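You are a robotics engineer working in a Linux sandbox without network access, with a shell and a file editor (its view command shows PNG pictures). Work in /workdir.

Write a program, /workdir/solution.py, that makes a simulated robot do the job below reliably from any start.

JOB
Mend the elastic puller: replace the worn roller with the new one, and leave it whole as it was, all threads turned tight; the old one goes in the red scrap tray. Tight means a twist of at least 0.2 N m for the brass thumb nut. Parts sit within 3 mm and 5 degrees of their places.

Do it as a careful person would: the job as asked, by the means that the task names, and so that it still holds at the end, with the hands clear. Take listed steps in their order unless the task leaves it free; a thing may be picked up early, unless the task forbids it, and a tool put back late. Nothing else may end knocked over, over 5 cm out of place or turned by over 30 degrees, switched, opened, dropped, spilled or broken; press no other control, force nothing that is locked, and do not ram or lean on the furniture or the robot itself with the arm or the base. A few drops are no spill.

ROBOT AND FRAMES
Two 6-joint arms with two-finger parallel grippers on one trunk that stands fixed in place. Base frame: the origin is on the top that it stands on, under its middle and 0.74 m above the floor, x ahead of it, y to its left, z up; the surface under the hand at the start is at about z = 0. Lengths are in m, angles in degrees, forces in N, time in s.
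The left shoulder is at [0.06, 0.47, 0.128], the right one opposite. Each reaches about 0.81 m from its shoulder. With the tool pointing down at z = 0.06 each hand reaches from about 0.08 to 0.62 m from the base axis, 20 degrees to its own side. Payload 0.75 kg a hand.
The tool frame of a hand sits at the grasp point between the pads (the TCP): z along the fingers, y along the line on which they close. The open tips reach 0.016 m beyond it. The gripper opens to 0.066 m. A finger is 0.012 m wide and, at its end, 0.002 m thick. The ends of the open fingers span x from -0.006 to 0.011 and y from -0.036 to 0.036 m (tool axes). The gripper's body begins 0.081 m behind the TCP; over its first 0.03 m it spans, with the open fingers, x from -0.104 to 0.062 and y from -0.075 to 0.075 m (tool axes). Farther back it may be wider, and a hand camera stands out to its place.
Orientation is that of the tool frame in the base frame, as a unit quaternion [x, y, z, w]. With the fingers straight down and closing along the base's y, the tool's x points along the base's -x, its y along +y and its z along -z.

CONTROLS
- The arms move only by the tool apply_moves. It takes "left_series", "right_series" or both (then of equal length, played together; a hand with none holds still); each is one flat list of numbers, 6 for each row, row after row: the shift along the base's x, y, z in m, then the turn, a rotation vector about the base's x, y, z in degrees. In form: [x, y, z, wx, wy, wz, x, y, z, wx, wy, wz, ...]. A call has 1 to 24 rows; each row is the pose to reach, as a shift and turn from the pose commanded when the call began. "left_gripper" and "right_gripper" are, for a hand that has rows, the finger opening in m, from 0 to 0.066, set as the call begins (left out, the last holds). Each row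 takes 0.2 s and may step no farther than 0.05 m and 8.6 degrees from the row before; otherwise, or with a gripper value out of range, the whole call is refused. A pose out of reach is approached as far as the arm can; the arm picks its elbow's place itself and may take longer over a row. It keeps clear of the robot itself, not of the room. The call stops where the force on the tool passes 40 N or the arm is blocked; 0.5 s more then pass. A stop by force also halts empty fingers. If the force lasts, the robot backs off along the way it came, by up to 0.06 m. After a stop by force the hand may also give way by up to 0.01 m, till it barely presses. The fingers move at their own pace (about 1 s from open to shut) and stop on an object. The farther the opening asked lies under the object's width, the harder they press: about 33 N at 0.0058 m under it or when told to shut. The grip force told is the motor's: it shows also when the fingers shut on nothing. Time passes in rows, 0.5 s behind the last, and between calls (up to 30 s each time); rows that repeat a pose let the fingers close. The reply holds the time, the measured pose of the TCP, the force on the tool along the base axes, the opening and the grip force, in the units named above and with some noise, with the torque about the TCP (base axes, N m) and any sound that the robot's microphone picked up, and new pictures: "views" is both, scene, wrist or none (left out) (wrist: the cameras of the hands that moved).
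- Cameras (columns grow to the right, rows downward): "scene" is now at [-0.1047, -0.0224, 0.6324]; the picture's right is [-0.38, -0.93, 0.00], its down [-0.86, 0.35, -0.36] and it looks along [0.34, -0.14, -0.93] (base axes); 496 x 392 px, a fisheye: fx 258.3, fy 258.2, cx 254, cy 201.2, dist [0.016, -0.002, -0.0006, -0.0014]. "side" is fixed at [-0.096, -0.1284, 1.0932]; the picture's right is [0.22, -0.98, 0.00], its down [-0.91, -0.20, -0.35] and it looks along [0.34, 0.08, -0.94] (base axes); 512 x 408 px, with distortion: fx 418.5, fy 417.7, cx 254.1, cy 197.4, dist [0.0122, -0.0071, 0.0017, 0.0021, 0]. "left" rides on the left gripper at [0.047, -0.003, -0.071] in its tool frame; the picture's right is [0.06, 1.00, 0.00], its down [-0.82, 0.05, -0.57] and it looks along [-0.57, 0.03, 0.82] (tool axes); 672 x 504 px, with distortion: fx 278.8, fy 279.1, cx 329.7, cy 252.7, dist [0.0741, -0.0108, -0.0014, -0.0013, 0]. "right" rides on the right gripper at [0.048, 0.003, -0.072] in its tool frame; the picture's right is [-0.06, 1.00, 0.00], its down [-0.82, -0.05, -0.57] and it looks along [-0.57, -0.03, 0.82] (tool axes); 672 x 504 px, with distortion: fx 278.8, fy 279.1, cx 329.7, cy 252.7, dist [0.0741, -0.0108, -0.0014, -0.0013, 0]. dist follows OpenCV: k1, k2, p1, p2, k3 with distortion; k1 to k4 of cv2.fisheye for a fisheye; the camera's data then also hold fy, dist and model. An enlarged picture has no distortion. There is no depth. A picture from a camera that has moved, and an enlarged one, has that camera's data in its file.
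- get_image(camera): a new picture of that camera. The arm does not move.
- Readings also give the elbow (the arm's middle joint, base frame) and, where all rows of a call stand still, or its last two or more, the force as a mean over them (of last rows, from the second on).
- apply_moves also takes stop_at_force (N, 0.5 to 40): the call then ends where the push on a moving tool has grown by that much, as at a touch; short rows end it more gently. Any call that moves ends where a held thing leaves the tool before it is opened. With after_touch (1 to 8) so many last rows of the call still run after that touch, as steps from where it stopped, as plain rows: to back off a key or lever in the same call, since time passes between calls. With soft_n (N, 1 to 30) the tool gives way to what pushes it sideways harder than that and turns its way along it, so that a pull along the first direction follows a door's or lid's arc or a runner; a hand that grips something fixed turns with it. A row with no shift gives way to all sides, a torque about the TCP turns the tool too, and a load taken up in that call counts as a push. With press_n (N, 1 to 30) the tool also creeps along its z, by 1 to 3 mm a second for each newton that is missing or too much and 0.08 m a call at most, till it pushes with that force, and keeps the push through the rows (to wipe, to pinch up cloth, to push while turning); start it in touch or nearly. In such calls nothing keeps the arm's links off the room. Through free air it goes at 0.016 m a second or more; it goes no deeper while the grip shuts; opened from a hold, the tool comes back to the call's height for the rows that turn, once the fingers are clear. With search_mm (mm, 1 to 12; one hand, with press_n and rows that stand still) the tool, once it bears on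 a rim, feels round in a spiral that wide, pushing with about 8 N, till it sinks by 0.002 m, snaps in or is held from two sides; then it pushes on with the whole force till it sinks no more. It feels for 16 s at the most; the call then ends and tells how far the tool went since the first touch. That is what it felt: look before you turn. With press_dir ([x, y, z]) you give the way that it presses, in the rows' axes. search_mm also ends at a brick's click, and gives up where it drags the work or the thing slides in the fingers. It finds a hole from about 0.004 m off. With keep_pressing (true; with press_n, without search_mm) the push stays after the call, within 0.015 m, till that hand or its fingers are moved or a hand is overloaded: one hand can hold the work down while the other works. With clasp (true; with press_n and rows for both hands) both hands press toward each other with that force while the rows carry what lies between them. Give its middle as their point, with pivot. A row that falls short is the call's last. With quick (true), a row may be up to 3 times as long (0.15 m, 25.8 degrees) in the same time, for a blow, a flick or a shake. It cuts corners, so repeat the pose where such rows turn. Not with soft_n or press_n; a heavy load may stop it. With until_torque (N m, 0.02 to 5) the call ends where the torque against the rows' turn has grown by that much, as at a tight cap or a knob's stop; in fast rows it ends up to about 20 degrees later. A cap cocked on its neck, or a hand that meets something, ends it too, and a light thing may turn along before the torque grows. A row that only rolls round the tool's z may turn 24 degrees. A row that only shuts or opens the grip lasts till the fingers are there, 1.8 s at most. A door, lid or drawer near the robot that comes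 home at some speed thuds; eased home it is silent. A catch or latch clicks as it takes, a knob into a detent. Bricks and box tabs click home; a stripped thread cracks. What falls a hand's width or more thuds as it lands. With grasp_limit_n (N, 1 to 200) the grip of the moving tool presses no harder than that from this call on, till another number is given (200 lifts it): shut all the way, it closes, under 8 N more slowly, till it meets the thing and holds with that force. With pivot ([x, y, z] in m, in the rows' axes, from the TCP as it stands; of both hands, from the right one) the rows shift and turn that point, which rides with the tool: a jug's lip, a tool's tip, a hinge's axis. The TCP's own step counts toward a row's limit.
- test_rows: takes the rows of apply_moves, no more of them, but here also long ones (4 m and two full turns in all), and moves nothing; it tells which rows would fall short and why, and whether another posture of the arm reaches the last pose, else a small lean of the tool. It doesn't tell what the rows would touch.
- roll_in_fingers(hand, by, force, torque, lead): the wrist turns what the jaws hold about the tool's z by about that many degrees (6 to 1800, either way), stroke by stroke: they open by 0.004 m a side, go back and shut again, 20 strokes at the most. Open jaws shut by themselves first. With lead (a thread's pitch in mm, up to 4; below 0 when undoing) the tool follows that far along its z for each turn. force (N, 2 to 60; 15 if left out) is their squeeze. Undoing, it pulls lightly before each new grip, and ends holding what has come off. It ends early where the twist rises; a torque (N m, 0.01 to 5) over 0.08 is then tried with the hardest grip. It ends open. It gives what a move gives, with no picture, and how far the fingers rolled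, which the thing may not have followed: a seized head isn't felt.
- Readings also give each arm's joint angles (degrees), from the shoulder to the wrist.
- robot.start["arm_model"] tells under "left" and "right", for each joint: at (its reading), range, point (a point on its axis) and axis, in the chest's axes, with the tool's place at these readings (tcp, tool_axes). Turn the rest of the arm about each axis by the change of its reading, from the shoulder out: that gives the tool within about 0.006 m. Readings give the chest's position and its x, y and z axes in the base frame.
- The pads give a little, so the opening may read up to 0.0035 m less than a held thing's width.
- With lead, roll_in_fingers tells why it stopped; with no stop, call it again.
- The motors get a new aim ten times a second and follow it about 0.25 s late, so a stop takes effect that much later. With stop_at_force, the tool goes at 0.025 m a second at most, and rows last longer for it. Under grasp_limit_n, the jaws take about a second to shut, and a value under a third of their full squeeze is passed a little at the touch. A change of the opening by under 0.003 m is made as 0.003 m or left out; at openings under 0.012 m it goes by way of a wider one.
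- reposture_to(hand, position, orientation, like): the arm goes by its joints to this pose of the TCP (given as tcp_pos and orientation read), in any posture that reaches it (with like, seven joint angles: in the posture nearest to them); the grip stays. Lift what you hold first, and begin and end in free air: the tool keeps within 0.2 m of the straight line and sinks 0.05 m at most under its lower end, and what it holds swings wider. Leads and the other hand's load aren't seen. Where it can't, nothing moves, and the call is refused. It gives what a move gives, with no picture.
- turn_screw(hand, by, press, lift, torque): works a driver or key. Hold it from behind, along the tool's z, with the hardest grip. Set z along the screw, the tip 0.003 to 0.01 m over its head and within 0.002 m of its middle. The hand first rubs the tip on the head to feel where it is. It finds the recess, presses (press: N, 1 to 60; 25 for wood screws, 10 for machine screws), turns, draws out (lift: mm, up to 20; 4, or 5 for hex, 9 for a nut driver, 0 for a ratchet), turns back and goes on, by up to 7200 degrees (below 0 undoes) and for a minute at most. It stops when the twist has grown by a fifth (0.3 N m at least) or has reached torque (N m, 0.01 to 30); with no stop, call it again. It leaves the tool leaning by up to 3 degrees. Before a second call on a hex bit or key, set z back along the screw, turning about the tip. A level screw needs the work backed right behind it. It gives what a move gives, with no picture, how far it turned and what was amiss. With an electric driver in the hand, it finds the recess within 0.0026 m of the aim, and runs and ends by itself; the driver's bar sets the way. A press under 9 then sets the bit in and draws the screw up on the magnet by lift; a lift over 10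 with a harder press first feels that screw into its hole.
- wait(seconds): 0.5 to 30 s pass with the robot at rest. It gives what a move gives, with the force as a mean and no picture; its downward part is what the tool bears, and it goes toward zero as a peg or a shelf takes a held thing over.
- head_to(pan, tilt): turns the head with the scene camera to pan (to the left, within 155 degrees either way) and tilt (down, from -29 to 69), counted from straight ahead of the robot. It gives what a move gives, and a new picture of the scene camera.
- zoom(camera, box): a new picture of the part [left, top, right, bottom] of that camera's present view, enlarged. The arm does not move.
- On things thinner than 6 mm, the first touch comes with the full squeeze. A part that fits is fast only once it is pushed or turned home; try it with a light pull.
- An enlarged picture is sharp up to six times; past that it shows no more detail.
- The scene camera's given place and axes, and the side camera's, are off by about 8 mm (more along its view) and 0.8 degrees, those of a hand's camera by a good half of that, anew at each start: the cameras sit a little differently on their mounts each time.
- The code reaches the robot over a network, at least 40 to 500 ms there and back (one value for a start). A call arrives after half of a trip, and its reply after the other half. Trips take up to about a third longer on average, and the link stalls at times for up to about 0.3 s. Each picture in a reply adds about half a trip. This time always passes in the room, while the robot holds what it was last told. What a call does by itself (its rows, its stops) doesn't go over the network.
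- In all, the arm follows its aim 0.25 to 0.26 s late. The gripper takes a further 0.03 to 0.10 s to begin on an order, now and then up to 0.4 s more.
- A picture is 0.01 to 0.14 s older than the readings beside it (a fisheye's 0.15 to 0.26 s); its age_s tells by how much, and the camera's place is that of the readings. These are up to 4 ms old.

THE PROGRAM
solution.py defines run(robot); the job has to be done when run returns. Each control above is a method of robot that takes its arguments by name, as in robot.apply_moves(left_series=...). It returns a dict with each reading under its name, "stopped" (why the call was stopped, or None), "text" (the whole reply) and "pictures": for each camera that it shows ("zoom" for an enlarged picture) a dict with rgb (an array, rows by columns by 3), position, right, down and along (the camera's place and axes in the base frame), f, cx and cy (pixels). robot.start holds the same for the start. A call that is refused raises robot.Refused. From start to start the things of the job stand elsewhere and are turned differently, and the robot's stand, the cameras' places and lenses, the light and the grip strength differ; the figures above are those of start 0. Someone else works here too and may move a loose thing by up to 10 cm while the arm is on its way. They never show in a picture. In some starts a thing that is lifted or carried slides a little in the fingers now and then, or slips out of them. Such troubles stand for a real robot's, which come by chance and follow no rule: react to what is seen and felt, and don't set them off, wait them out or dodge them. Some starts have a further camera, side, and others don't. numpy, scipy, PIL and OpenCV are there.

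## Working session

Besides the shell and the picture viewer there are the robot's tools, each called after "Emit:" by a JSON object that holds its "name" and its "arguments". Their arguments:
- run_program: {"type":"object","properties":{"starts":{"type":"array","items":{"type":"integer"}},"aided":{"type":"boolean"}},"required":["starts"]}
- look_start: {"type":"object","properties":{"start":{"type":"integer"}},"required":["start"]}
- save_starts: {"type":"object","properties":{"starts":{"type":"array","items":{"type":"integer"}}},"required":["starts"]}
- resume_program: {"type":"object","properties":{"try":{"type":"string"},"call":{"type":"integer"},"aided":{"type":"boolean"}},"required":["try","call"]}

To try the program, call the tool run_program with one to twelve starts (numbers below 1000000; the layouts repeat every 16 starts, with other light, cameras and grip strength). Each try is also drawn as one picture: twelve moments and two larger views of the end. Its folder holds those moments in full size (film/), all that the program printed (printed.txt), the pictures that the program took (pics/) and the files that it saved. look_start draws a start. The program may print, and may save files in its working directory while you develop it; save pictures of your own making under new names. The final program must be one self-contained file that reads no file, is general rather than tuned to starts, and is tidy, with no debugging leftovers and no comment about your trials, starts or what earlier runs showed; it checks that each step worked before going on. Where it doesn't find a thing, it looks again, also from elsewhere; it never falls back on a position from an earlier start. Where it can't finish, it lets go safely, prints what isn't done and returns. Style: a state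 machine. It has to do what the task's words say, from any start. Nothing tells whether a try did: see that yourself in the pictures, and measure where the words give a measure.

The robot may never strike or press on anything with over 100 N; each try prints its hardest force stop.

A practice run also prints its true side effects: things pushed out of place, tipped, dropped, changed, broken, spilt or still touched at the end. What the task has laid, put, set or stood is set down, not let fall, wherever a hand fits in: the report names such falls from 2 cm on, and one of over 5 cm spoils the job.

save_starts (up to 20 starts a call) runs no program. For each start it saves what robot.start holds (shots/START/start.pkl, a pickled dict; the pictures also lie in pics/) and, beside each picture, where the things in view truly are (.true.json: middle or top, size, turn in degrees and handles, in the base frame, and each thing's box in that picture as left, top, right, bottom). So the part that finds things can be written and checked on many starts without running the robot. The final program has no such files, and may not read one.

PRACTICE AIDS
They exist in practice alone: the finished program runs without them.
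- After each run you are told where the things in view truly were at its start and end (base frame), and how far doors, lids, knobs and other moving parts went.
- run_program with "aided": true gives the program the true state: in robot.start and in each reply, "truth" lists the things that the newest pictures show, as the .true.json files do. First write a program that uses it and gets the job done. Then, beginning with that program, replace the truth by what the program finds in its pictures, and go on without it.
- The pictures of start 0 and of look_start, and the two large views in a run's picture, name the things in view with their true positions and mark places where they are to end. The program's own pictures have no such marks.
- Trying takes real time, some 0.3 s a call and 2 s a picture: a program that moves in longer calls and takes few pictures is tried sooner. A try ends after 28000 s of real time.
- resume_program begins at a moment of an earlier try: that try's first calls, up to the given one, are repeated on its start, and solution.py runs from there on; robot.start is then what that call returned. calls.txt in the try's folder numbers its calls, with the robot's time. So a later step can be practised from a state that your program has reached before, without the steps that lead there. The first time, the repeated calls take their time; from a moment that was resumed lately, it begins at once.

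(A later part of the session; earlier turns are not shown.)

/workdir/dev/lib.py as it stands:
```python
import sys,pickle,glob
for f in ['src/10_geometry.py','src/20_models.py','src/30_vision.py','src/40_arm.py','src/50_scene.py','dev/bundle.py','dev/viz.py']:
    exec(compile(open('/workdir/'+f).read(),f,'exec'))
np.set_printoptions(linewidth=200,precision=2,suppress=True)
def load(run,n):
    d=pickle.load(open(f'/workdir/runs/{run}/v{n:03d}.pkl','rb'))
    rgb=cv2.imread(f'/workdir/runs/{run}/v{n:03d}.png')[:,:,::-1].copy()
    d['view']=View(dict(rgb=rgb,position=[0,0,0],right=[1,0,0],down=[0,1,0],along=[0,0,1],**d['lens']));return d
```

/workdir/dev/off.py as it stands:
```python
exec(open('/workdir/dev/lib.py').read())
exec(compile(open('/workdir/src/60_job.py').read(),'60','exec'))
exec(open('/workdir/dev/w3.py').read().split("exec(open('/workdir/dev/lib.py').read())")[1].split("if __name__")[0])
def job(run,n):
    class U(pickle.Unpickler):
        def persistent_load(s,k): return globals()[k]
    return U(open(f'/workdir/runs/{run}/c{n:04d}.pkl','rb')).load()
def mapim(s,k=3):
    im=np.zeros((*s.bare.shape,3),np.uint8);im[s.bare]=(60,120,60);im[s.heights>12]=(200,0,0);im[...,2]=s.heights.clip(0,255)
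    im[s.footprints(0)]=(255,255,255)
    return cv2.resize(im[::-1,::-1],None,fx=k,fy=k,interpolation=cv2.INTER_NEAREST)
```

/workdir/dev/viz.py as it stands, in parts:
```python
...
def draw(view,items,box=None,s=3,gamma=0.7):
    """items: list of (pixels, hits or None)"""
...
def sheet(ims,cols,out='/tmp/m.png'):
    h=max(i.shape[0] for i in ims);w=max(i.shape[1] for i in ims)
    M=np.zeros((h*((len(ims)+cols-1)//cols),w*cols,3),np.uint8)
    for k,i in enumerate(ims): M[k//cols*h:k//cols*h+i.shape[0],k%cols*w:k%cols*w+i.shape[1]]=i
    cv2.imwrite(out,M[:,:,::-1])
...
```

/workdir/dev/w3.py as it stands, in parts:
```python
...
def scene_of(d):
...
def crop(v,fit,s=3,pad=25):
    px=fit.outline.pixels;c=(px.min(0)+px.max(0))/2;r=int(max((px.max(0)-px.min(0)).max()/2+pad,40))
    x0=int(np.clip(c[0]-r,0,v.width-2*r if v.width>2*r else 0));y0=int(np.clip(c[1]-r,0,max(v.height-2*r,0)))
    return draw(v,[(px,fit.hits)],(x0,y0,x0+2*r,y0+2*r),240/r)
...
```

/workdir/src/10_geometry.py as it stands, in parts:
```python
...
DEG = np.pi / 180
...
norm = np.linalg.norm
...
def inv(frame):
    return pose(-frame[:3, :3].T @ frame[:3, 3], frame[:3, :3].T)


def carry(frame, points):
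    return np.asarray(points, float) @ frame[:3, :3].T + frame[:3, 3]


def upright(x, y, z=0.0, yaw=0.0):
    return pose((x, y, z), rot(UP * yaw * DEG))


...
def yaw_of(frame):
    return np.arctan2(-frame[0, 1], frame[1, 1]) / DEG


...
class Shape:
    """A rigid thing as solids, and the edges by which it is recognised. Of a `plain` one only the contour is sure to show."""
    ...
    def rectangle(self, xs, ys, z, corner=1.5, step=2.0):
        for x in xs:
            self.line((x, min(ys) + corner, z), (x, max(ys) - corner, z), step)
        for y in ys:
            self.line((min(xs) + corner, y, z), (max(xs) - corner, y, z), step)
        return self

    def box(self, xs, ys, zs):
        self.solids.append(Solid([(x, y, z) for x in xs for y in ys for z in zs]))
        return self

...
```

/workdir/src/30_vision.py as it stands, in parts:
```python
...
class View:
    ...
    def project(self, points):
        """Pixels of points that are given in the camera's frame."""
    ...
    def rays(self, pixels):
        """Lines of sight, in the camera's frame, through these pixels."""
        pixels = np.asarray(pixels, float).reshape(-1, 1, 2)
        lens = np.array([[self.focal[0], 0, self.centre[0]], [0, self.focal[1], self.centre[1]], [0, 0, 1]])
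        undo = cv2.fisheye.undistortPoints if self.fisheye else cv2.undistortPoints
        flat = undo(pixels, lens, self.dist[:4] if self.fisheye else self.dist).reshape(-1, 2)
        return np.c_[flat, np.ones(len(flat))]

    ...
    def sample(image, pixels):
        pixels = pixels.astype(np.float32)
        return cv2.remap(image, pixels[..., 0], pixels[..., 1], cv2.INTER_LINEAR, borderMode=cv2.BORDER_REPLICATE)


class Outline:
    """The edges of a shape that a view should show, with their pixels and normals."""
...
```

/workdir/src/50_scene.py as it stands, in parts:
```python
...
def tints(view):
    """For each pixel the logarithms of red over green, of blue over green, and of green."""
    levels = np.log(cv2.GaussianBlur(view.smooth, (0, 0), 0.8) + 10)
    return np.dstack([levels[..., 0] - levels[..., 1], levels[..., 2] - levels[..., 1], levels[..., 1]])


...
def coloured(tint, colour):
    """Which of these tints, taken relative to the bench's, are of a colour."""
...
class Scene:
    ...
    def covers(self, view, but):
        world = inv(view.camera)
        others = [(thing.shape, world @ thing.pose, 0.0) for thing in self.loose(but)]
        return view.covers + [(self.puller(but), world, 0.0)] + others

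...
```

```bash
cd /workdir
cp -r src dev/src_025; ls runs/025_start100/v5[0-4]*.png runs/025_start98/v2[6-9]*.png runs/025_start99/v3[5-9]*.png; grep -h found runs/025_start{106,100}/log.txt | head -6 | cut -c1-330
cat > dev/w6.py <<'EOF'
exec(open('/workdir/dev/off.py').read())
ims=[]
for run,n in (('025_start100',516),('025_start98',275),('025_start99',361),('025_start96',343),('025_start103',770),('025_start109',318)):
    import glob
    ns=sorted(int(f[-7:-4]) for f in glob.glob(f'/workdir/runs/{run}/v*.pkl'));n=min(ns,key=lambda m:abs(m-n));print(run,n)
    ims.append(draw(load(run,n)['view'],[],None,0.75))
sheet(ims,3)
EOF
python3 dev/w6.py
```

```text
runs/025_start100/v513.png
runs/025_start100/v517.png
runs/025_start100/v524.png
runs/025_start100/v526.png
runs/025_start100/v530.png
runs/025_start100/v532.png
runs/025_start100/v534.png
runs/025_start100/v536.png
runs/025_start100/v539.png
runs/025_start100/v541.png
runs/025_start100/v543.png
runs/025_start100/v547.png
runs/025_start98/v260.png
runs/025_start98/v267.png
runs/025_start98/v269.png
runs/025_start98/v273.png
runs/025_start98/v275.png
runs/025_start98/v277.png
runs/025_start98/v279.png
runs/025_start98/v282.png
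runs/025_start98/v284.png
runs/025_start98/v286.png
runs/025_start98/v288.png
runs/025_start98/v290.png
runs/025_start98/v292.png
runs/025_start98/v294.png
runs/025_start98/v297.png
runs/025_start98/v299.png
runs/025_start99/v351.png
runs/025_start99/v353.png
runs/025_start99/v358.png
runs/025_start99/v362.png
runs/025_start99/v369.png
runs/025_start99/v371.png
runs/025_start99/v375.png
runs/025_start99/v377.png
runs/025_start99/v379.png
runs/025_start99/v381.png
runs/025_start99/v384.png
runs/025_start99/v386.png
runs/025_start99/v388.png
runs/025_start99/v394.png
runs/025_start99/v396.png
  found [('scrap tray', array([-179.,  -14.,    0.]), 83), ('new roller', array([  7., 128.,   0.]), -33)]
  found [('scrap tray', array([-190.,  -21.,    0.]), -7), ('hand wheel', array([-96., -76.,   0.]), 0), ('right thumb nut', array([ -25., -138.,    0.]), -2), ('new roller', array([  7., 128.,   0.]), -22)]
  found [('scrap tray', array([-190.,  -21.,    0.]), -7), ('hand wheel', array([-96., -76.,   0.]), 0), ('right thumb nut', array([ -25., -138.,    0.]), 0), ('left thumb nut', array([-96.,  68.,   0.]), 0), ('bridge', array([-143., -134.,    0.]), 75), ('new roller', array([  7., 128.,   0.]), -18)]
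  found [('scrap tray', array([ 69., -97.,   0.]), -1), ('new roller', array([-135.,   -2.,    0.]), 37)]
  found [('scrap tray', array([ 73., -90.,   0.]), 89), ('hand wheel', array([-91., -97.,   0.]), 0), ('right thumb nut', array([-108.,  -65.,    0.]), 0), ('new roller', array([-135.,   -2.,    0.]), 37)]
  found [('scrap tray', array([ 74., -87.,   0.]), 89), ('hand wheel', array([-91., -97.,   0.]), 0), ('right thumb nut', array([-107.,  -65.,    0.]), 0), ('left thumb nut', array([ -60., -150.,    0.]), 0), ('worn roller', array([ 75., -90.,   4.]), -4)]
025_start100 517
025_start98 275
025_start99 362
025_start96 343
025_start103 769
025_start109 318
```

View /tmp/m.png

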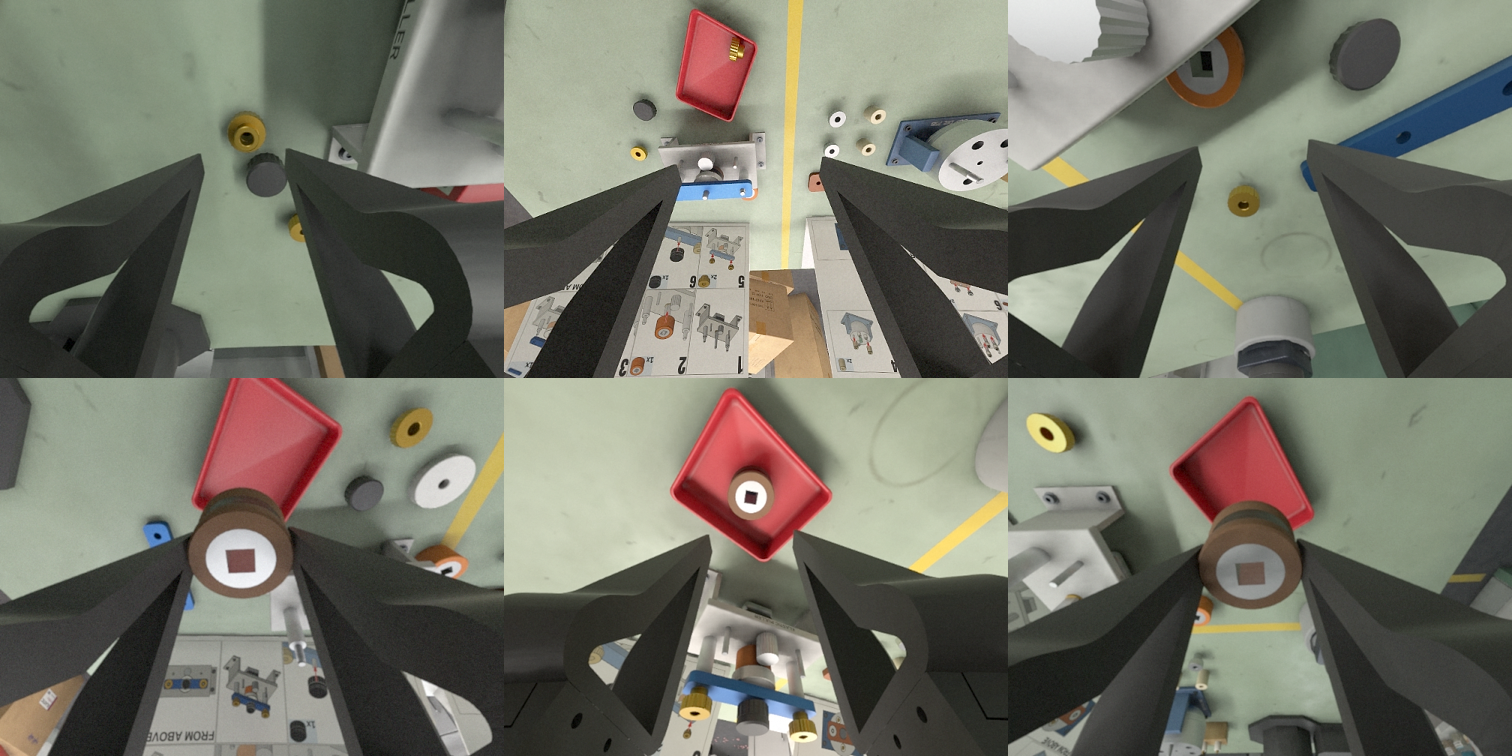

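```bash
cd /workdir; cat > dev/w7.py <<'EOF'
exec(open('/workdir/dev/off.py').read())
ims=[]
T={'025_start96':(-139,-80,148),'025_start103':(-154,-79,-103),'025_start109':(-179,-88,-59),'025_start106':(-177,-14,-97)}
for run,n in (('025_start96',343),('025_start103',769),('025_start109',318),('025_start106',23),('025_start96',21),('025_start103',23)):
    ns=sorted(int(f[-7:-4]) for f in glob.glob(f'/workdir/runs/{run}/v*.pkl'));n=min(ns,key=lambda m:abs(m-n));print(run,n)
    s,v,part=scene_of(load(run,n));x,y,a=T[run]
    class F: pass
    f=F();f.outline=Outline(v,s.tray.shape,inv(v.camera)@upright(x,y,0,a));f.hits=None
    ims.append(crop(v,f))
sheet(ims,3)
EOF
python3 dev/w7.py
```

```text
025_start96 343
025_start103 769
025_start109 318
025_start106 22
025_start96 22
025_start103 22
```

View /tmp/m.png

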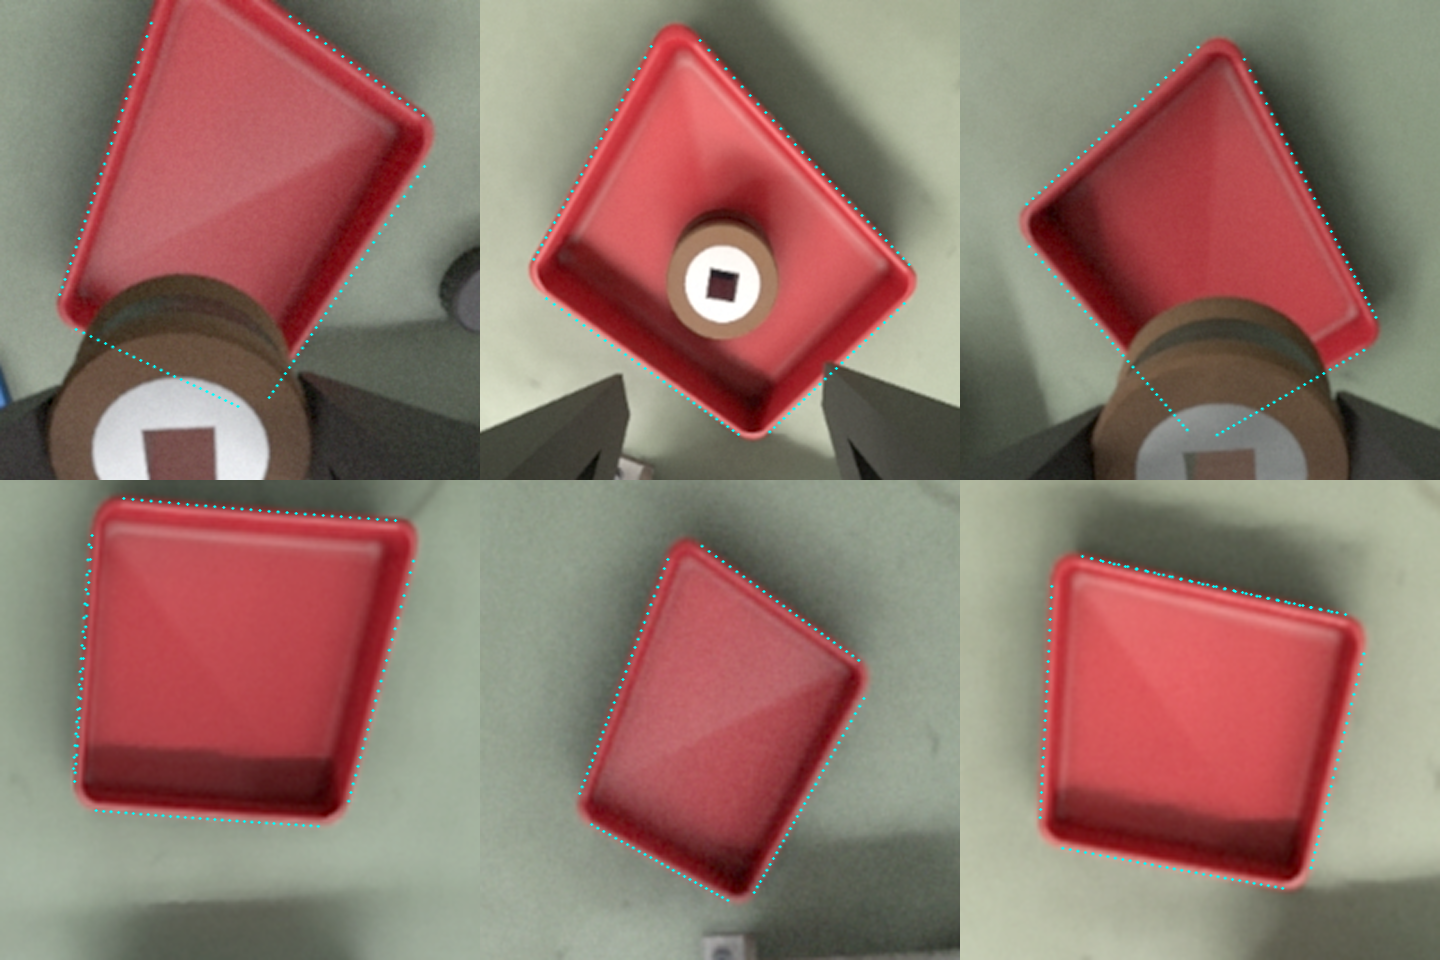

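```bash
cd /workdir; cat > dev/w8.py <<'EOF'
exec(open('/workdir/dev/off.py').read())
from scipy.optimize import least_squares
def rim(a,b,z): return Shape().box((-a,a),(-b,b),(z-1,z)).rectangle((-a,a),(-b,b),z,10,4)
for run in sorted(glob.glob('/workdir/runs/02[25]_start*')):
    run=run.split('/')[-1]
    ns=sorted(int(f[-7:-4]) for f in glob.glob(f'/workdir/runs/{run}/v*.pkl'))
    ds=[load(run,n) for n in ns if n<420]
    P=next(d['poses'][-1] for d in ds if d['poses'][-1] is not None)
    obs=[]
    for d in ds[6:]:
        if d['poses'][-1] is not None and norm((d['poses'][-1]-P)[:3,3])>1e-6: break
        s,v,part=scene_of(d);v.tint=tints(v)-s.tint if s.tint is not None else None
        obs.append((s,v))
    tint=next(s.tint for s,v in obs if s.tint is not None)
    E=[]
    for s,v in obs:
        red=coloured(tints(v)-tint,'red').astype(np.float32)
        o=Outline(v,rim(54.7,45,30),inv(v.camera)@P,s.covers(v,s.tray))
        if len(o.points)<20: continue
        c=v.project(carry(inv(v.camera)@P,[0,0,30]));n=o.normals*np.sign(((o.pixels-c)*o.normals).sum(1))[:,None]
        eye=carry(inv(P),v.camera[:3,3]);ax=(np.abs(o.points[:,0])>54.6)
        ok=np.where(ax,eye[0]*np.sign(o.points[:,0])<54,eye[1]*np.sign(o.points[:,1])<44)
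        st=np.arange(-25,25,.25);sp=o.pixels[:,None]+st[None,:,None]*n[:,None]
        r=v.sample(red,sp);R=v.sample(v.smooth[...,0]-v.smooth[...,1],sp)
        for i in np.flatnonzero(ok):
            k=np.flatnonzero(r[i]>.5)
            if len(k)>8 and 12<k[-1]<len(st)-16:
                g=R[i,k[-1]-12:k[-1]+14];g=g[:-2]-g[2:];m=g.argmax()+k[-1]-11
                E.append((v.camera[:3,3],v.camera[:3,:3]@v.rays(sp[i,m])[0]))
    O,D=np.array(E).transpose(1,0,2)
    def res(p):
        q=carry(inv(upright(p[0],p[1],0,p[2])),O+D*((p[5]-O[:,2])/D[:,2])[:,None]);return np.maximum(np.abs(q[:,0])-p[3],np.abs(q[:,1])-p[4])
    f=least_squares(res,[*P[:2,3],yaw_of(P),52,48,30],loss='cauchy',f_scale=.7)
    print(run,len(E),f.x[3:],'d',f.x[:2]-P[:2,3],'mad %.2f'%np.median(np.abs(f.fun)))
EOF
python3 dev/w8.py
```

```text
022_start17 531 [54.82 44.88 29.62] d [0.14 0.34] mad 0.23
022_start19 294 [54.8  44.98 29.15] d [-2.03 -2.63] mad 0.19
022_start20 634 [54.76 45.02 29.48] d [ 2.41 -2.33] mad 0.30
022_start21 375 [45.05 55.05 29.43] d [-10.11   6.8 ] mad 0.20
022_start22 433 [54.99 45.03 29.39] d [-0.02 -1.84] mad 0.20
022_start23 280 [54.92 44.97 29.65] d [1.81 1.32] mad 0.18
022_start24 275 [55.12 44.82 29.77] d [ 2.39 -1.48] mad 0.20
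022_start25 528 [55.21 44.89 29.88] d [-0.05 -0.05] mad 0.27
022_start27 326 [54.75 44.79 30.38] d [2.68 1.94] mad 0.19
022_start28 496 [54.91 44.96 29.58] d [-0.19 -0.26] mad 0.15
022_start29 252 [54.79 45.02 29.62] d [ 2.06 -2.35] mad 0.19
022_start30 267 [54.86 44.77 29.88] d [ 1.94 -3.17] mad 0.21Traceback (most recent call last):
  File "/workdir/dev/w8.py", line 7, in <module>
    ds=[load(run,n) for n in ns if n<420]
        ~~~~^^^^^^^
  File "<string>", line 6, in load
FileNotFoundError: [Errno 2] No such file or directory: '/workdir/runs/025_start100/v000.pkl'
```

```bash
cd /workdir; cat > dev/w9.py <<'EOF'
exec(open('/workdir/dev/off.py').read())
T={'025_start96':(-139,-80,148),'025_start103':(-154,-79,-103),'025_start109':(-179,-88,-59),'025_start106':(-177,-14,-97)}
ims=[];c=[]
for run,(x,y,a) in T.items():
    P=upright(x,y,0,a)
    for n in sorted(int(f[-7:-4]) for f in glob.glob(f'/workdir/runs/{run}/v*.pkl')):
        d=pickle.load(open(f'/workdir/runs/{run}/v{n:03d}.pkl','rb'));cam=d['tool']@d['seat'];e=carry(inv(P),cam[:3,3]);q=carry(inv(cam),P[:3,3])
        if abs(q[0]/q[2])<.7 and -.6<q[1]/q[2]<-.15 and q[2]>0 and n<310: c.append((max(abs(e[0])-55,abs(e[1])-45)/e[2],run,n,P))
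c.sort(key=lambda t:-t[0]);print([(round(t[0],2),t[1],t[2]) for t in c[:8]])
c=c[:4]+[(0,'025_start103',769,upright(-154,-79,0,-103)),(0,'025_start96',343,upright(-139,-80,0,148))]
for _,run,n,P in c:
    s,v,part=scene_of(load(run,n))
    sh=Shape().rectangle((-55,55),(-45,45),29.6,8,6).rectangle((-50,50),(-40,40),0,8,6) if _ else Shape().rectangle((-52,52),(-42,42),30,8,6).rectangle((-48,48),(-38,38),4,8,6)
    class F: pass
    f=F();f.outline=Outline(v,sh,inv(v.camera)@P);f.hits=None
    ims.append(crop(v,f,pad=10))
sheet(ims,3)
j=job('025_start96',341);print(j.hand.chain.wrist,j.hand.chain.points,j.hand.chain.limits/DEG)
EOF
python3 dev/w9.py
```

```text
[(np.float64(0.56), '025_start109', 31), (np.float64(0.55), '025_start106', 10), (np.float64(0.5), '025_start96', 31), (np.float64(0.46), '025_start103', 31), (np.float64(0.44), '025_start103', 10), (np.float64(0.39), '025_start96', 54), (np.float64(0.36), '025_start109', 51), (np.float64(0.3), '025_start96', 10)]
[  -0.01    0.01 -199.73] [[  59.9 -470.1   79.9]
 [  59.9 -470.1  127.9]
 [  98.1 -454.5  431. ]
 [ 280.2 -380.4  467.7]
 [ 371.2 -343.3  486. ]
 [ 368.1 -344.6  286.3]] [[-175.  175.]
 [-104.   70.]
 [   2.  178.]
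 [-175.  175.]
 [-105.  126.]
 [-175.  175.]]
```

View /tmp/m.png

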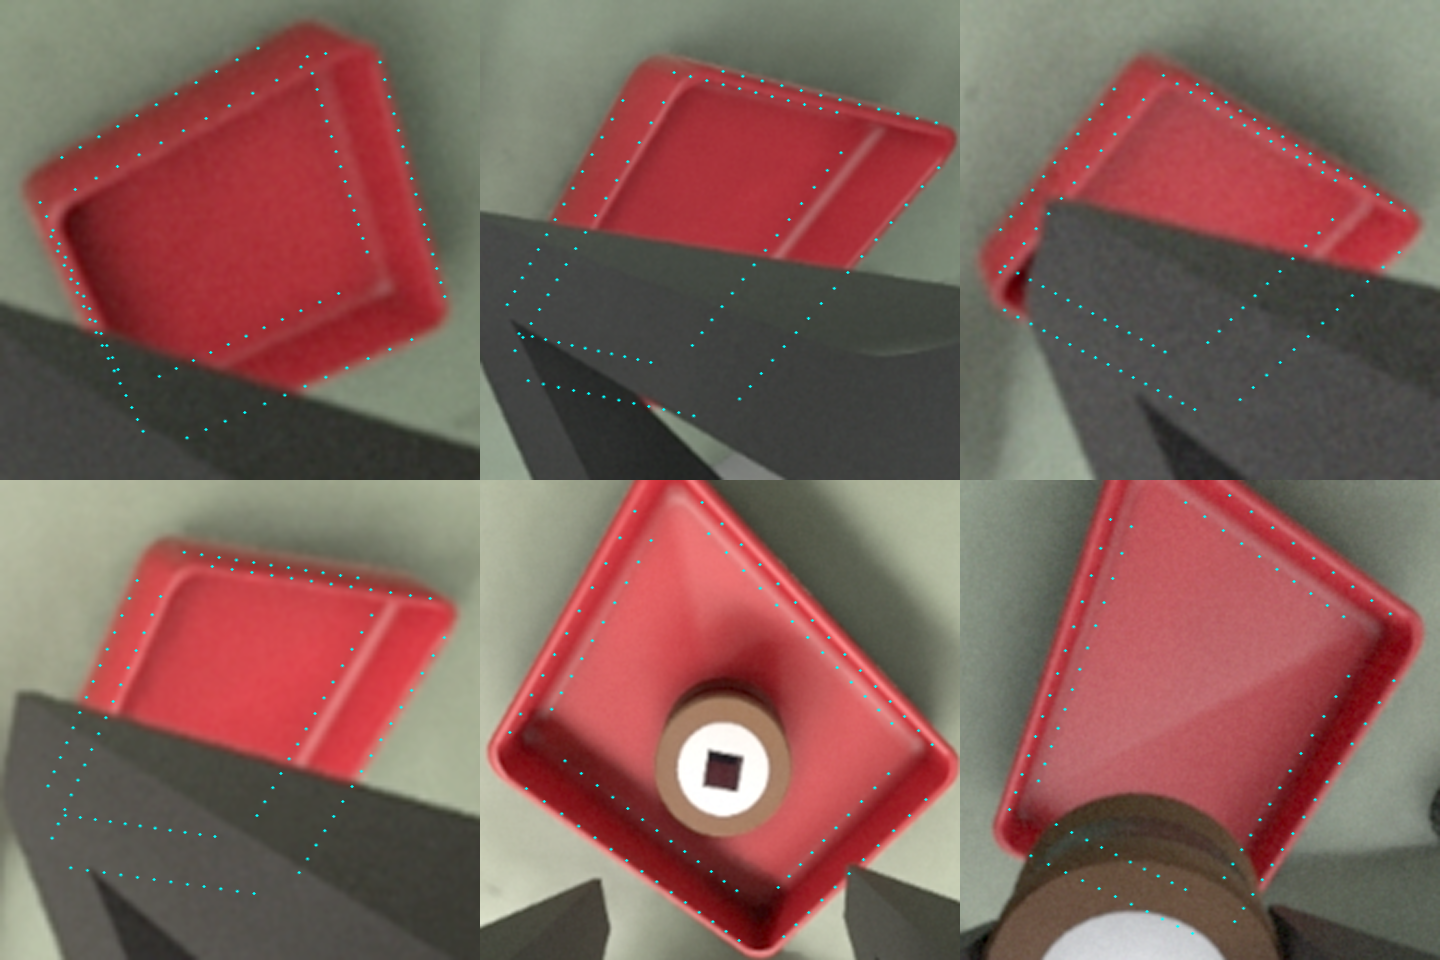

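```bash
cd /workdir; ls; wc -l src/*; cat build.sh; ls dev runs
```

```text
build.sh
dev
mont.py
pics
runs
shots
solution.py
src
start0
  173 src/10_geometry.py
  149 src/20_models.py
  191 src/30_vision.py
  313 src/40_arm.py
  264 src/50_scene.py
  651 src/60_job.py
 1741 total
#!/bin/bash
# build.sh final | build.sh dev [RESUME tuple] [STOP list] [extra file]
cd /workdir
if [ "$1" = final ]; then cat src/*.py > solution.py
else (cat src/*.py dev/hooks.py; echo "RESUME=${2:-None}"; echo "STOP=${3:-[]}"; [ -n "$4" ] && cat $4) > solution.py; fi
python3 -m py_compile solution.py && rm -rf __pycache__
dev:
anom.py
b1.py
b2.py
bundle.py
c1.py
c2.py
c3.py
f1.py
f2.py
fing.py
g3.py
hooks.py
items.pkl
k1.py
k2.py
kin0.py
l1.py
lib.py
m1.py
m2.py
m3.py
m4.py
m5.py
off.py
quiet.py
r1.py
s1.py
src_022
src_025
stats.py
sub.py
t1.py
t1a.py
t2a.py
t2b.py
u1.py
viz.py
w1.py
w2.py
w3.py
w4.py
w5.py
w6.py
w7.py
w8.py
w9.py
x1.py
x2.py

runs:
002_start0
003_start0
004_start0
004_start1
004_start5
005_start0
006_start0
006_start3
007_start3
008_start3
009_start3
010_start3
011_start3
012_start3
013_start3
014_start3
015_start1
015_start11
015_start13
015_start14
015_start15
015_start2
015_start4
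015_start5
015_start8
015_start9
016_start0
016_start3
017_start0
018_start0
019_start0
020_start17
020_start18
020_start19
020_start20
020_start21
020_start22
020_start23
020_start24
020_start25
020_start26
022_start17
022_start19
022_start20
022_start21
022_start22
022_start23
022_start24
022_start25
022_start27
022_start28
022_start29
022_start30
023_start25
023_start27
024_start25
024_start27
025_start100
025_start102
025_start103
025_start106
025_start107
025_start108
025_start109
025_start110
025_start111
025_start96
025_start98
025_start99
```

```bash
cd /workdir; cat src/10_geometry.py src/20_models.py
```

```text
from itertools import combinations

import cv2
import numpy as np
from scipy.spatial import ConvexHull, cKDTree
from scipy.spatial.transform import Rotation

# ---------------------------------------------------------------- geometry
# Lengths are in mm, poses are 4x4 matrices, small motions are [shift, rotation vector].

DEG = np.pi / 180
DOWN = np.diag([-1.0, 1.0, -1.0])
UP = np.array([0.0, 0.0, 1.0])
norm = np.linalg.norm


def rot(vector):
    return cv2.Rodrigues(np.asarray(vector, float))[0]


def rotvec(matrix):
    return Rotation.from_matrix(matrix).as_rotvec()


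def pose(place=(0, 0, 0), turn=np.eye(3)):
    out = np.eye(4)
    out[:3, :3], out[:3, 3] = turn, place
    return out


def inv(frame):
    return pose(-frame[:3, :3].T @ frame[:3, 3], frame[:3, :3].T)


def carry(frame, points):
    return np.asarray(points, float) @ frame[:3, :3].T + frame[:3, 3]


def upright(x, y, z=0.0, yaw=0.0):
    return pose((x, y, z), rot(UP * yaw * DEG))


def hand_down(x, y, z, yaw):
    """Tool pose with the fingers straight down; at yaw 0 they close along the base's y."""
    return pose((x, y, z), rot(UP * yaw * DEG) @ DOWN)


def yaw_of(frame):
    return np.arctan2(-frame[0, 1], frame[1, 1]) / DEG


def tilt_of(frame):
    return np.arccos(np.clip(frame[2, 2], -1, 1)) / DEG


def wrap(angle, period=360.0):
    return (angle + period / 2) % period - period / 2


def raised(frame, height):
    return pose(frame[:3, 3] + UP * height, frame[:3, :3])


def moved(frame, motion):
    """The frame after a small motion given in its own axes."""
    return frame @ pose(motion[:3], rot(motion[3:]))


def motion_to(frame, other):
    step = inv(frame) @ other
    return np.r_[step[:3, 3], rotvec(step[:3, :3])]


def spread(shift, turn):
    """Information matrix of a pose that is known to so many mm and degrees."""
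    return np.diag(1 / np.r_[np.broadcast_to(shift, 3), np.broadcast_to(turn, 3) * DEG] ** 2)


class Solid:
    """A convex lump that hides what lies behind it."""

    def __init__(self, corners):
        self.corners = np.asarray(corners, float)
        self.planes = np.unique(ConvexHull(self.corners).equations.round(5), axis=0)

    def hides(self, eye, points, margin):
        start = points @ self.planes[:, :3].T + self.planes[:, 3] - margin
        rate = (eye - points) @ self.planes[:, :3].T
        rate[np.abs(rate) < 1e-9] = 1e-9
        at = -start / rate
        enter = np.where(rate < 0, at, 0).max(1).clip(0)
        leave = np.where(rate > 0, at, 1).min(1).clip(None, 1)
        return enter < leave

    def distance(self, points):
        return (points @ self.planes[:, :3].T + self.planes[:, 3]).max(1)


class Shape:
    """A rigid thing as solids, and the edges by which it is recognised. Of a `plain` one only the contour is sure to show."""

    def __init__(self, plain=False):
        self.solids, self.curves, self.barrels, self.plain = [], [], [], plain

    def line(self, a, b, step=2.0):
        a, b = np.array(a, float), np.array(b, float)
        count = max(2, int(norm(b - a) / step + 0.37))
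        share = (np.arange(count)[:, None] + 0.5) / count
        self.curves.append((a + share * (b - a), np.tile((b - a) / norm(b - a), (count, 1))))
        return self

    def ring(self, radius, z, x=0.0, y=0.0):
        angle = np.linspace(0, 2 * np.pi, 24 if radius < 7 else 64, endpoint=False)
        cos, sin, zero = np.cos(angle), np.sin(angle), 0 * angle
        self.curves.append((np.c_[x + radius * cos, y + radius * sin, z + zero], np.c_[-sin, cos, zero]))
        return self

    def cylinder(self, radius, low, high, x=0.0, y=0.0, edges=("top", "foot", "sides")):
        angle = np.linspace(0, 2 * np.pi, 24, endpoint=False)
        self.solids.append(Solid([(x + radius * np.cos(a), y + radius * np.sin(a), z)
                                  for a in angle for z in (low, high)]))
        if "top" in edges:
            self.ring(radius, high, x, y)
        if "foot" in edges:
            self.ring(radius, low, x, y)
        if "sides" in edges:
            self.barrels.append((x, y, radius, low, high))
        return self

    def rectangle(self, xs, ys, z, corner=1.5, step=2.0):
        for x in xs:
            self.line((x, min(ys) + corner, z), (x, max(ys) - corner, z), step)
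        for y in ys:
            self.line((min(xs) + corner, y, z), (max(xs) - corner, y, z), step)
        return self

    def box(self, xs, ys, zs):
        self.solids.append(Solid([(x, y, z) for x in xs for y in ys for z in zs]))
        return self

    def plus(self, other, at):
        """This shape together with another one that is shifted by `at`."""
        both, at = Shape(), np.asarray(at, float)
        both.solids = self.solids + [Solid(s.corners + at) for s in other.solids]
        both.curves = self.curves + [(p + at, t) for p, t in other.curves]
        both.barrels = self.barrels + [(x + at[0], y + at[1], r, lo + at[2], hi + at[2])
                                       for x, y, r, lo, hi in other.barrels]
        return both

    def outline(self, eye):
        """Points, tangents and curve numbers of all edges, the barrels' sides as seen from `eye`."""
        curves = list(self.curves)
        for x, y, radius, low, high in self.barrels:
            away = max(np.hypot(eye[0] - x, eye[1] - y), radius)
            count = max(2, int((high - low) / 1.5 + 0.37))
            zs = low + (np.arange(count) + 1) / (count + 1) * (high - low)
            for side in (-1, 1):
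                angle = np.arctan2(eye[1] - y, eye[0] - x) + side * np.arccos(radius / away)
                points = np.c_[0 * zs + x + radius * np.cos(angle), 0 * zs + y + radius * np.sin(angle), zs]
                curves.append((points, np.tile(UP, (count, 1))))
        numbers = np.concatenate([np.full(len(p), i) for i, (p, _) in enumerate(curves)])
        return np.vstack([p for p, _ in curves]), np.vstack([t for _, t in curves]), numbers

    def hides(self, eye, points, margin):
        hidden = np.zeros(len(points), bool)
        for solid in self.solids:
            hidden |= solid.hides(eye, points, margin)
        return hidden

    def distance(self, points):
        return np.min([solid.distance(points) for solid in self.solids], axis=0)


# ---------------------------------------------------------------- the things, as they are made
# The world's frame is the puller's own: origin on the bench under the shaft, y along the bridge,
# the idler on the -x side. A loose thing has its origin in the middle of its underside.

STUD_Y, STUD_TOP, SHAFT_TOP, PLATE_TOP, PULLER_TOP = 54.0, 124.1, 130.0, 63.5, 137.0
TRAY_FLOOR = 4.0
STROKE_LEAD = 1.04
TIP, PAD_X = 16.0, 3.7
WIDE_OPEN = 66.0


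def frame_shape():
    shape, xs, ys, feet, square = Shape(), (-51.55, 33.6), (-75.25, 75.25), (-46.0, 28.0), (-5.0, 5.0)
    shape.box(xs, ys, (54.4, PLATE_TOP)).rectangle(xs, ys, PLATE_TOP, 3, 2.5).rectangle(xs, ys, 54.4, 3, 3)
    shape.cylinder(10.9, PLATE_TOP, 89.9, -33.0, edges=["top"]).cylinder(8.0, PLATE_TOP, 65.3, edges=["top"])
    shape.box(square, square, (65.3, 89.1)).rectangle(square, square, 89.1, 0.8, 1.5)
    shape.cylinder(3.9, 91.0, SHAFT_TOP - 1.5, edges=["sides"]).cylinder(2.83, SHAFT_TOP - 1.5, SHAFT_TOP, edges=["top"])
    for side in (-1, 1):
        shape.cylinder(2.65, PLATE_TOP, 94.0, -28.3, side * 44.0, edges=["top", "sides"])
        shape.cylinder(7.83, PLATE_TOP, 106.0, 0, side * STUD_Y, edges=["top", "sides"])
        shape.cylinder(3.82, 106.0, STUD_TOP - 1, 0, side * STUD_Y, edges=["sides"])
        shape.cylinder(3.02, STUD_TOP - 1, STUD_TOP, 0, side * STUD_Y, edges=["top"])
        shape.box(feet, (side * 68, side * 75.25), (0, 54.4)).box(feet, (side * 68, side * 94.1), (0, 4))
        shape.line((feet[0] + 2, side * 94.1, 4), (feet[1] - 2, side * 94.1, 4), 4)
        for x in feet:
            shape.line((x, side * 80, 4), (x, side * 93, 4), 4)
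        for x in (-36.6, 16.0):
            shape.cylinder(5.0, 4, 9.7, x, side * 84.3, edges=[]).ring(2.15, 9.7, x, side * 84.3)
    return shape


def wheel_shape():
    return Shape(plain=True).cylinder(14.86, 0, 16.5).cylinder(13.5, 16.5, 18, edges=["top"])


def nut_shape():
    shape = Shape().cylinder(7.5, 0, 8.2, edges=["foot", "sides"]).cylinder(12.67, 8.2, 17.7, edges=["foot", "sides"])
    return shape.cylinder(12.5, 17.7, 18, edges=["top"]).ring(4.46, 18)


def bridge_shape():
    shape, xs, ys = Shape(), (-13, 13), (-68, 68)
    shape.box(xs, ys, (0, 10)).rectangle(xs, ys, 10, 7).rectangle(xs, ys, 0, 7)
    return shape.ring(4.36, 10).ring(4.23, 10, 0, STUD_Y).ring(4.23, 10, 0, -STUD_Y)


def flange_shape():
    shape = Shape(plain=True).cylinder(23.0, 0.4, 11.3, edges=["foot", "sides"])
    return shape.cylinder(22.6, 11.3, 12, edges=["top"]).ring(4.5, 12)


def roller_shape(radius, edges):
    shape, bore = Shape().cylinder(radius, 0.5, 25.3, edges=edges), (-5.2, 5.2)
    return shape.cylinder(19.45, 25.3, 26, edges=["top"]).ring(13.15, 26).rectangle(bore, bore, 26, 0.8, 1.0)


def tray_shape():
    shape, xs, ys = Shape(), (-54.7, 54.7), (-45.0, 45.0)
    shape.box(xs, ys, (0, TRAY_FLOOR)).rectangle(xs, ys, 30, 8, 3).rectangle(xs, ys, 0, 8, 4)
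    for side in (-1, 1):
        shape.box((side * 52, side * 54.7), ys, (0, 30)).box(xs, (side * 42.3, side * 45), (0, 30))
    return shape


def finger_shape(width):
    shape = Shape()
    for side in (-1, 1):
        def at(x, y, z):
            return x, side * (width / 2 + y), z
        shape.line(at(7.6, -0.07, TIP), at(-0.2, -0.07, TIP), 0.5)
        shape.line(at(-1.18, -0.07, TIP), at(-21.61, 5.58, -40), 1.7)
        shape.line(at(8.59, 1.91, TIP), at(14.71, 14.72, -14), 1.2)
    return shape


def finger_corners(width, side):
    tip = [(-1.2, 0, TIP), (8.6, 0, TIP), (8.6, 2, TIP), (-1.2, 2, TIP)]
    root = [(-29, 7, -60), (21, 7, -60), (24, 34, -60), (-29, 34, -60)]
    return np.array([(x, side * (width / 2 + y), z) for x, y, z in tip + root])


def finger_bulk(width):
    """What the fingers and their rail hide from the hand's camera."""
    shape = Shape().box((-33, 33), (-75, 75), (-90, -62))
    for side in (-1, 1):
        shape.solids.append(Solid(finger_corners(width, side)))
        shape.box((-29, 22), (side * (width / 2 + 16), side * 90), (-62, -20))
    return shape


def hand_points(width):
    """Points on the skin of the fingers, the rail, the housing and the camera, in the tool's frame."""
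    points = []
    for side in (-1, 1):
        corners = finger_corners(width, side)
        for share in (0, 0.06, 0.13, 0.22, 0.33, 0.45, 0.6, 0.8, 1):
            ring = corners[:4] + share * (corners[4:] - corners[:4])
            points += [*ring, *(ring + np.roll(ring, 1, 0)) / 2]
    for xs, ys, zs in (((-33, 33), (-75, 75), [-81]), ((-104, -45), (-28, 28), [-81, -125]), ((38, 62), (-12, 14), [-65])):
        xs, ys = (np.linspace(a, b, int((b - a) / 10) + 2) for a, b in (xs, ys))
        points += [(x, y, z) for x in xs for y in ys for z in zs]
    return np.array(points)


class Thing:
    """Something loose. `pose` is where it was last seen, or None, and `left_at` where the hand set it down.

    It looks the same when turned by `period`.
    """

    def __init__(self, name, shape, colour, half, height, period):
        self.name, self.shape, self.colour = name, shape, colour
        self.half, self.height, self.period = np.broadcast_to(half, 2), height, period
        self.pose, self.left_at = None, np.eye(4)


class Part(Thing):
    """A part of the puller. It is gripped with the TCP at `grasp`; `home` is its place, on a pin that ends at `pin_top`.

    It is `fitted` while it is on that pin, `lift` over its place, and `fast` once it is seated or tight there.
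    """

    def __init__(self, name, shape, colour, half, height, period, grasp, home, pin_top):
        super().__init__(name, shape, colour, half, height, period)
        self.grasp, self.home, self.pin_top = grasp, upright(*home), pin_top
        self.width = 2 * self.half[0]
        self.opening = self.width + (9 if period == 90 else 12)
        self.fitted, self.lift, self.fast = True, 0.0, True

    def grasp_at(self, place, yaw, lean=0.0):
        """The tool's pose for gripping the part at a place. The fingers may lean about their tips."""
        tips = np.array([PAD_X, 0, TIP])
        tool = hand_down(*place[:2, 3], place[2, 3] + self.grasp[1] + 5 * abs(np.sin(lean * DEG)), yaw)
        return tool @ pose(tips - [self.grasp[0], 0, 0], rot([0, lean * DEG, 0])) @ pose(-tips)


def make_parts():
    """The wheel, two nuts, the bridge, the flange, the worn roller and the new one."""
    parts = [Part("hand wheel", wheel_shape(), "black", 14.9, 18, 0, (2.0, 18), (0, 0, 119), SHAFT_TOP)]
    for name, y in (("right thumb nut", -STUD_Y), ("left thumb nut", STUD_Y)):
        parts.append(Part(name, nut_shape(), "yellow", 12.7, 18, 0, (0.0, 23), (0, y, 116), STUD_TOP))
    parts.append(Part("bridge", bridge_shape(), "blue", (13, 68), 10, 180, (3.0, 18), (0, 0, 106), SHAFT_TOP))
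    parts.append(Part("flange", flange_shape(), "white", 23, 12, 0, (2.5, 18), (0, 0, 92), SHAFT_TOP))
    parts.append(Part("worn roller", roller_shape(19.45, ["foot"]), "brown", 19.5, 26, 90, (2.0, 28), (0, 0, 66), SHAFT_TOP))
    parts.append(Part("new roller", roller_shape(19.95, ["foot", "sides"]), "orange", 20, 26, 90, (2.0, 28), (0, 0, 66), SHAFT_TOP))
    parts[-1].fitted = parts[-1].fast = False
    return parts
```

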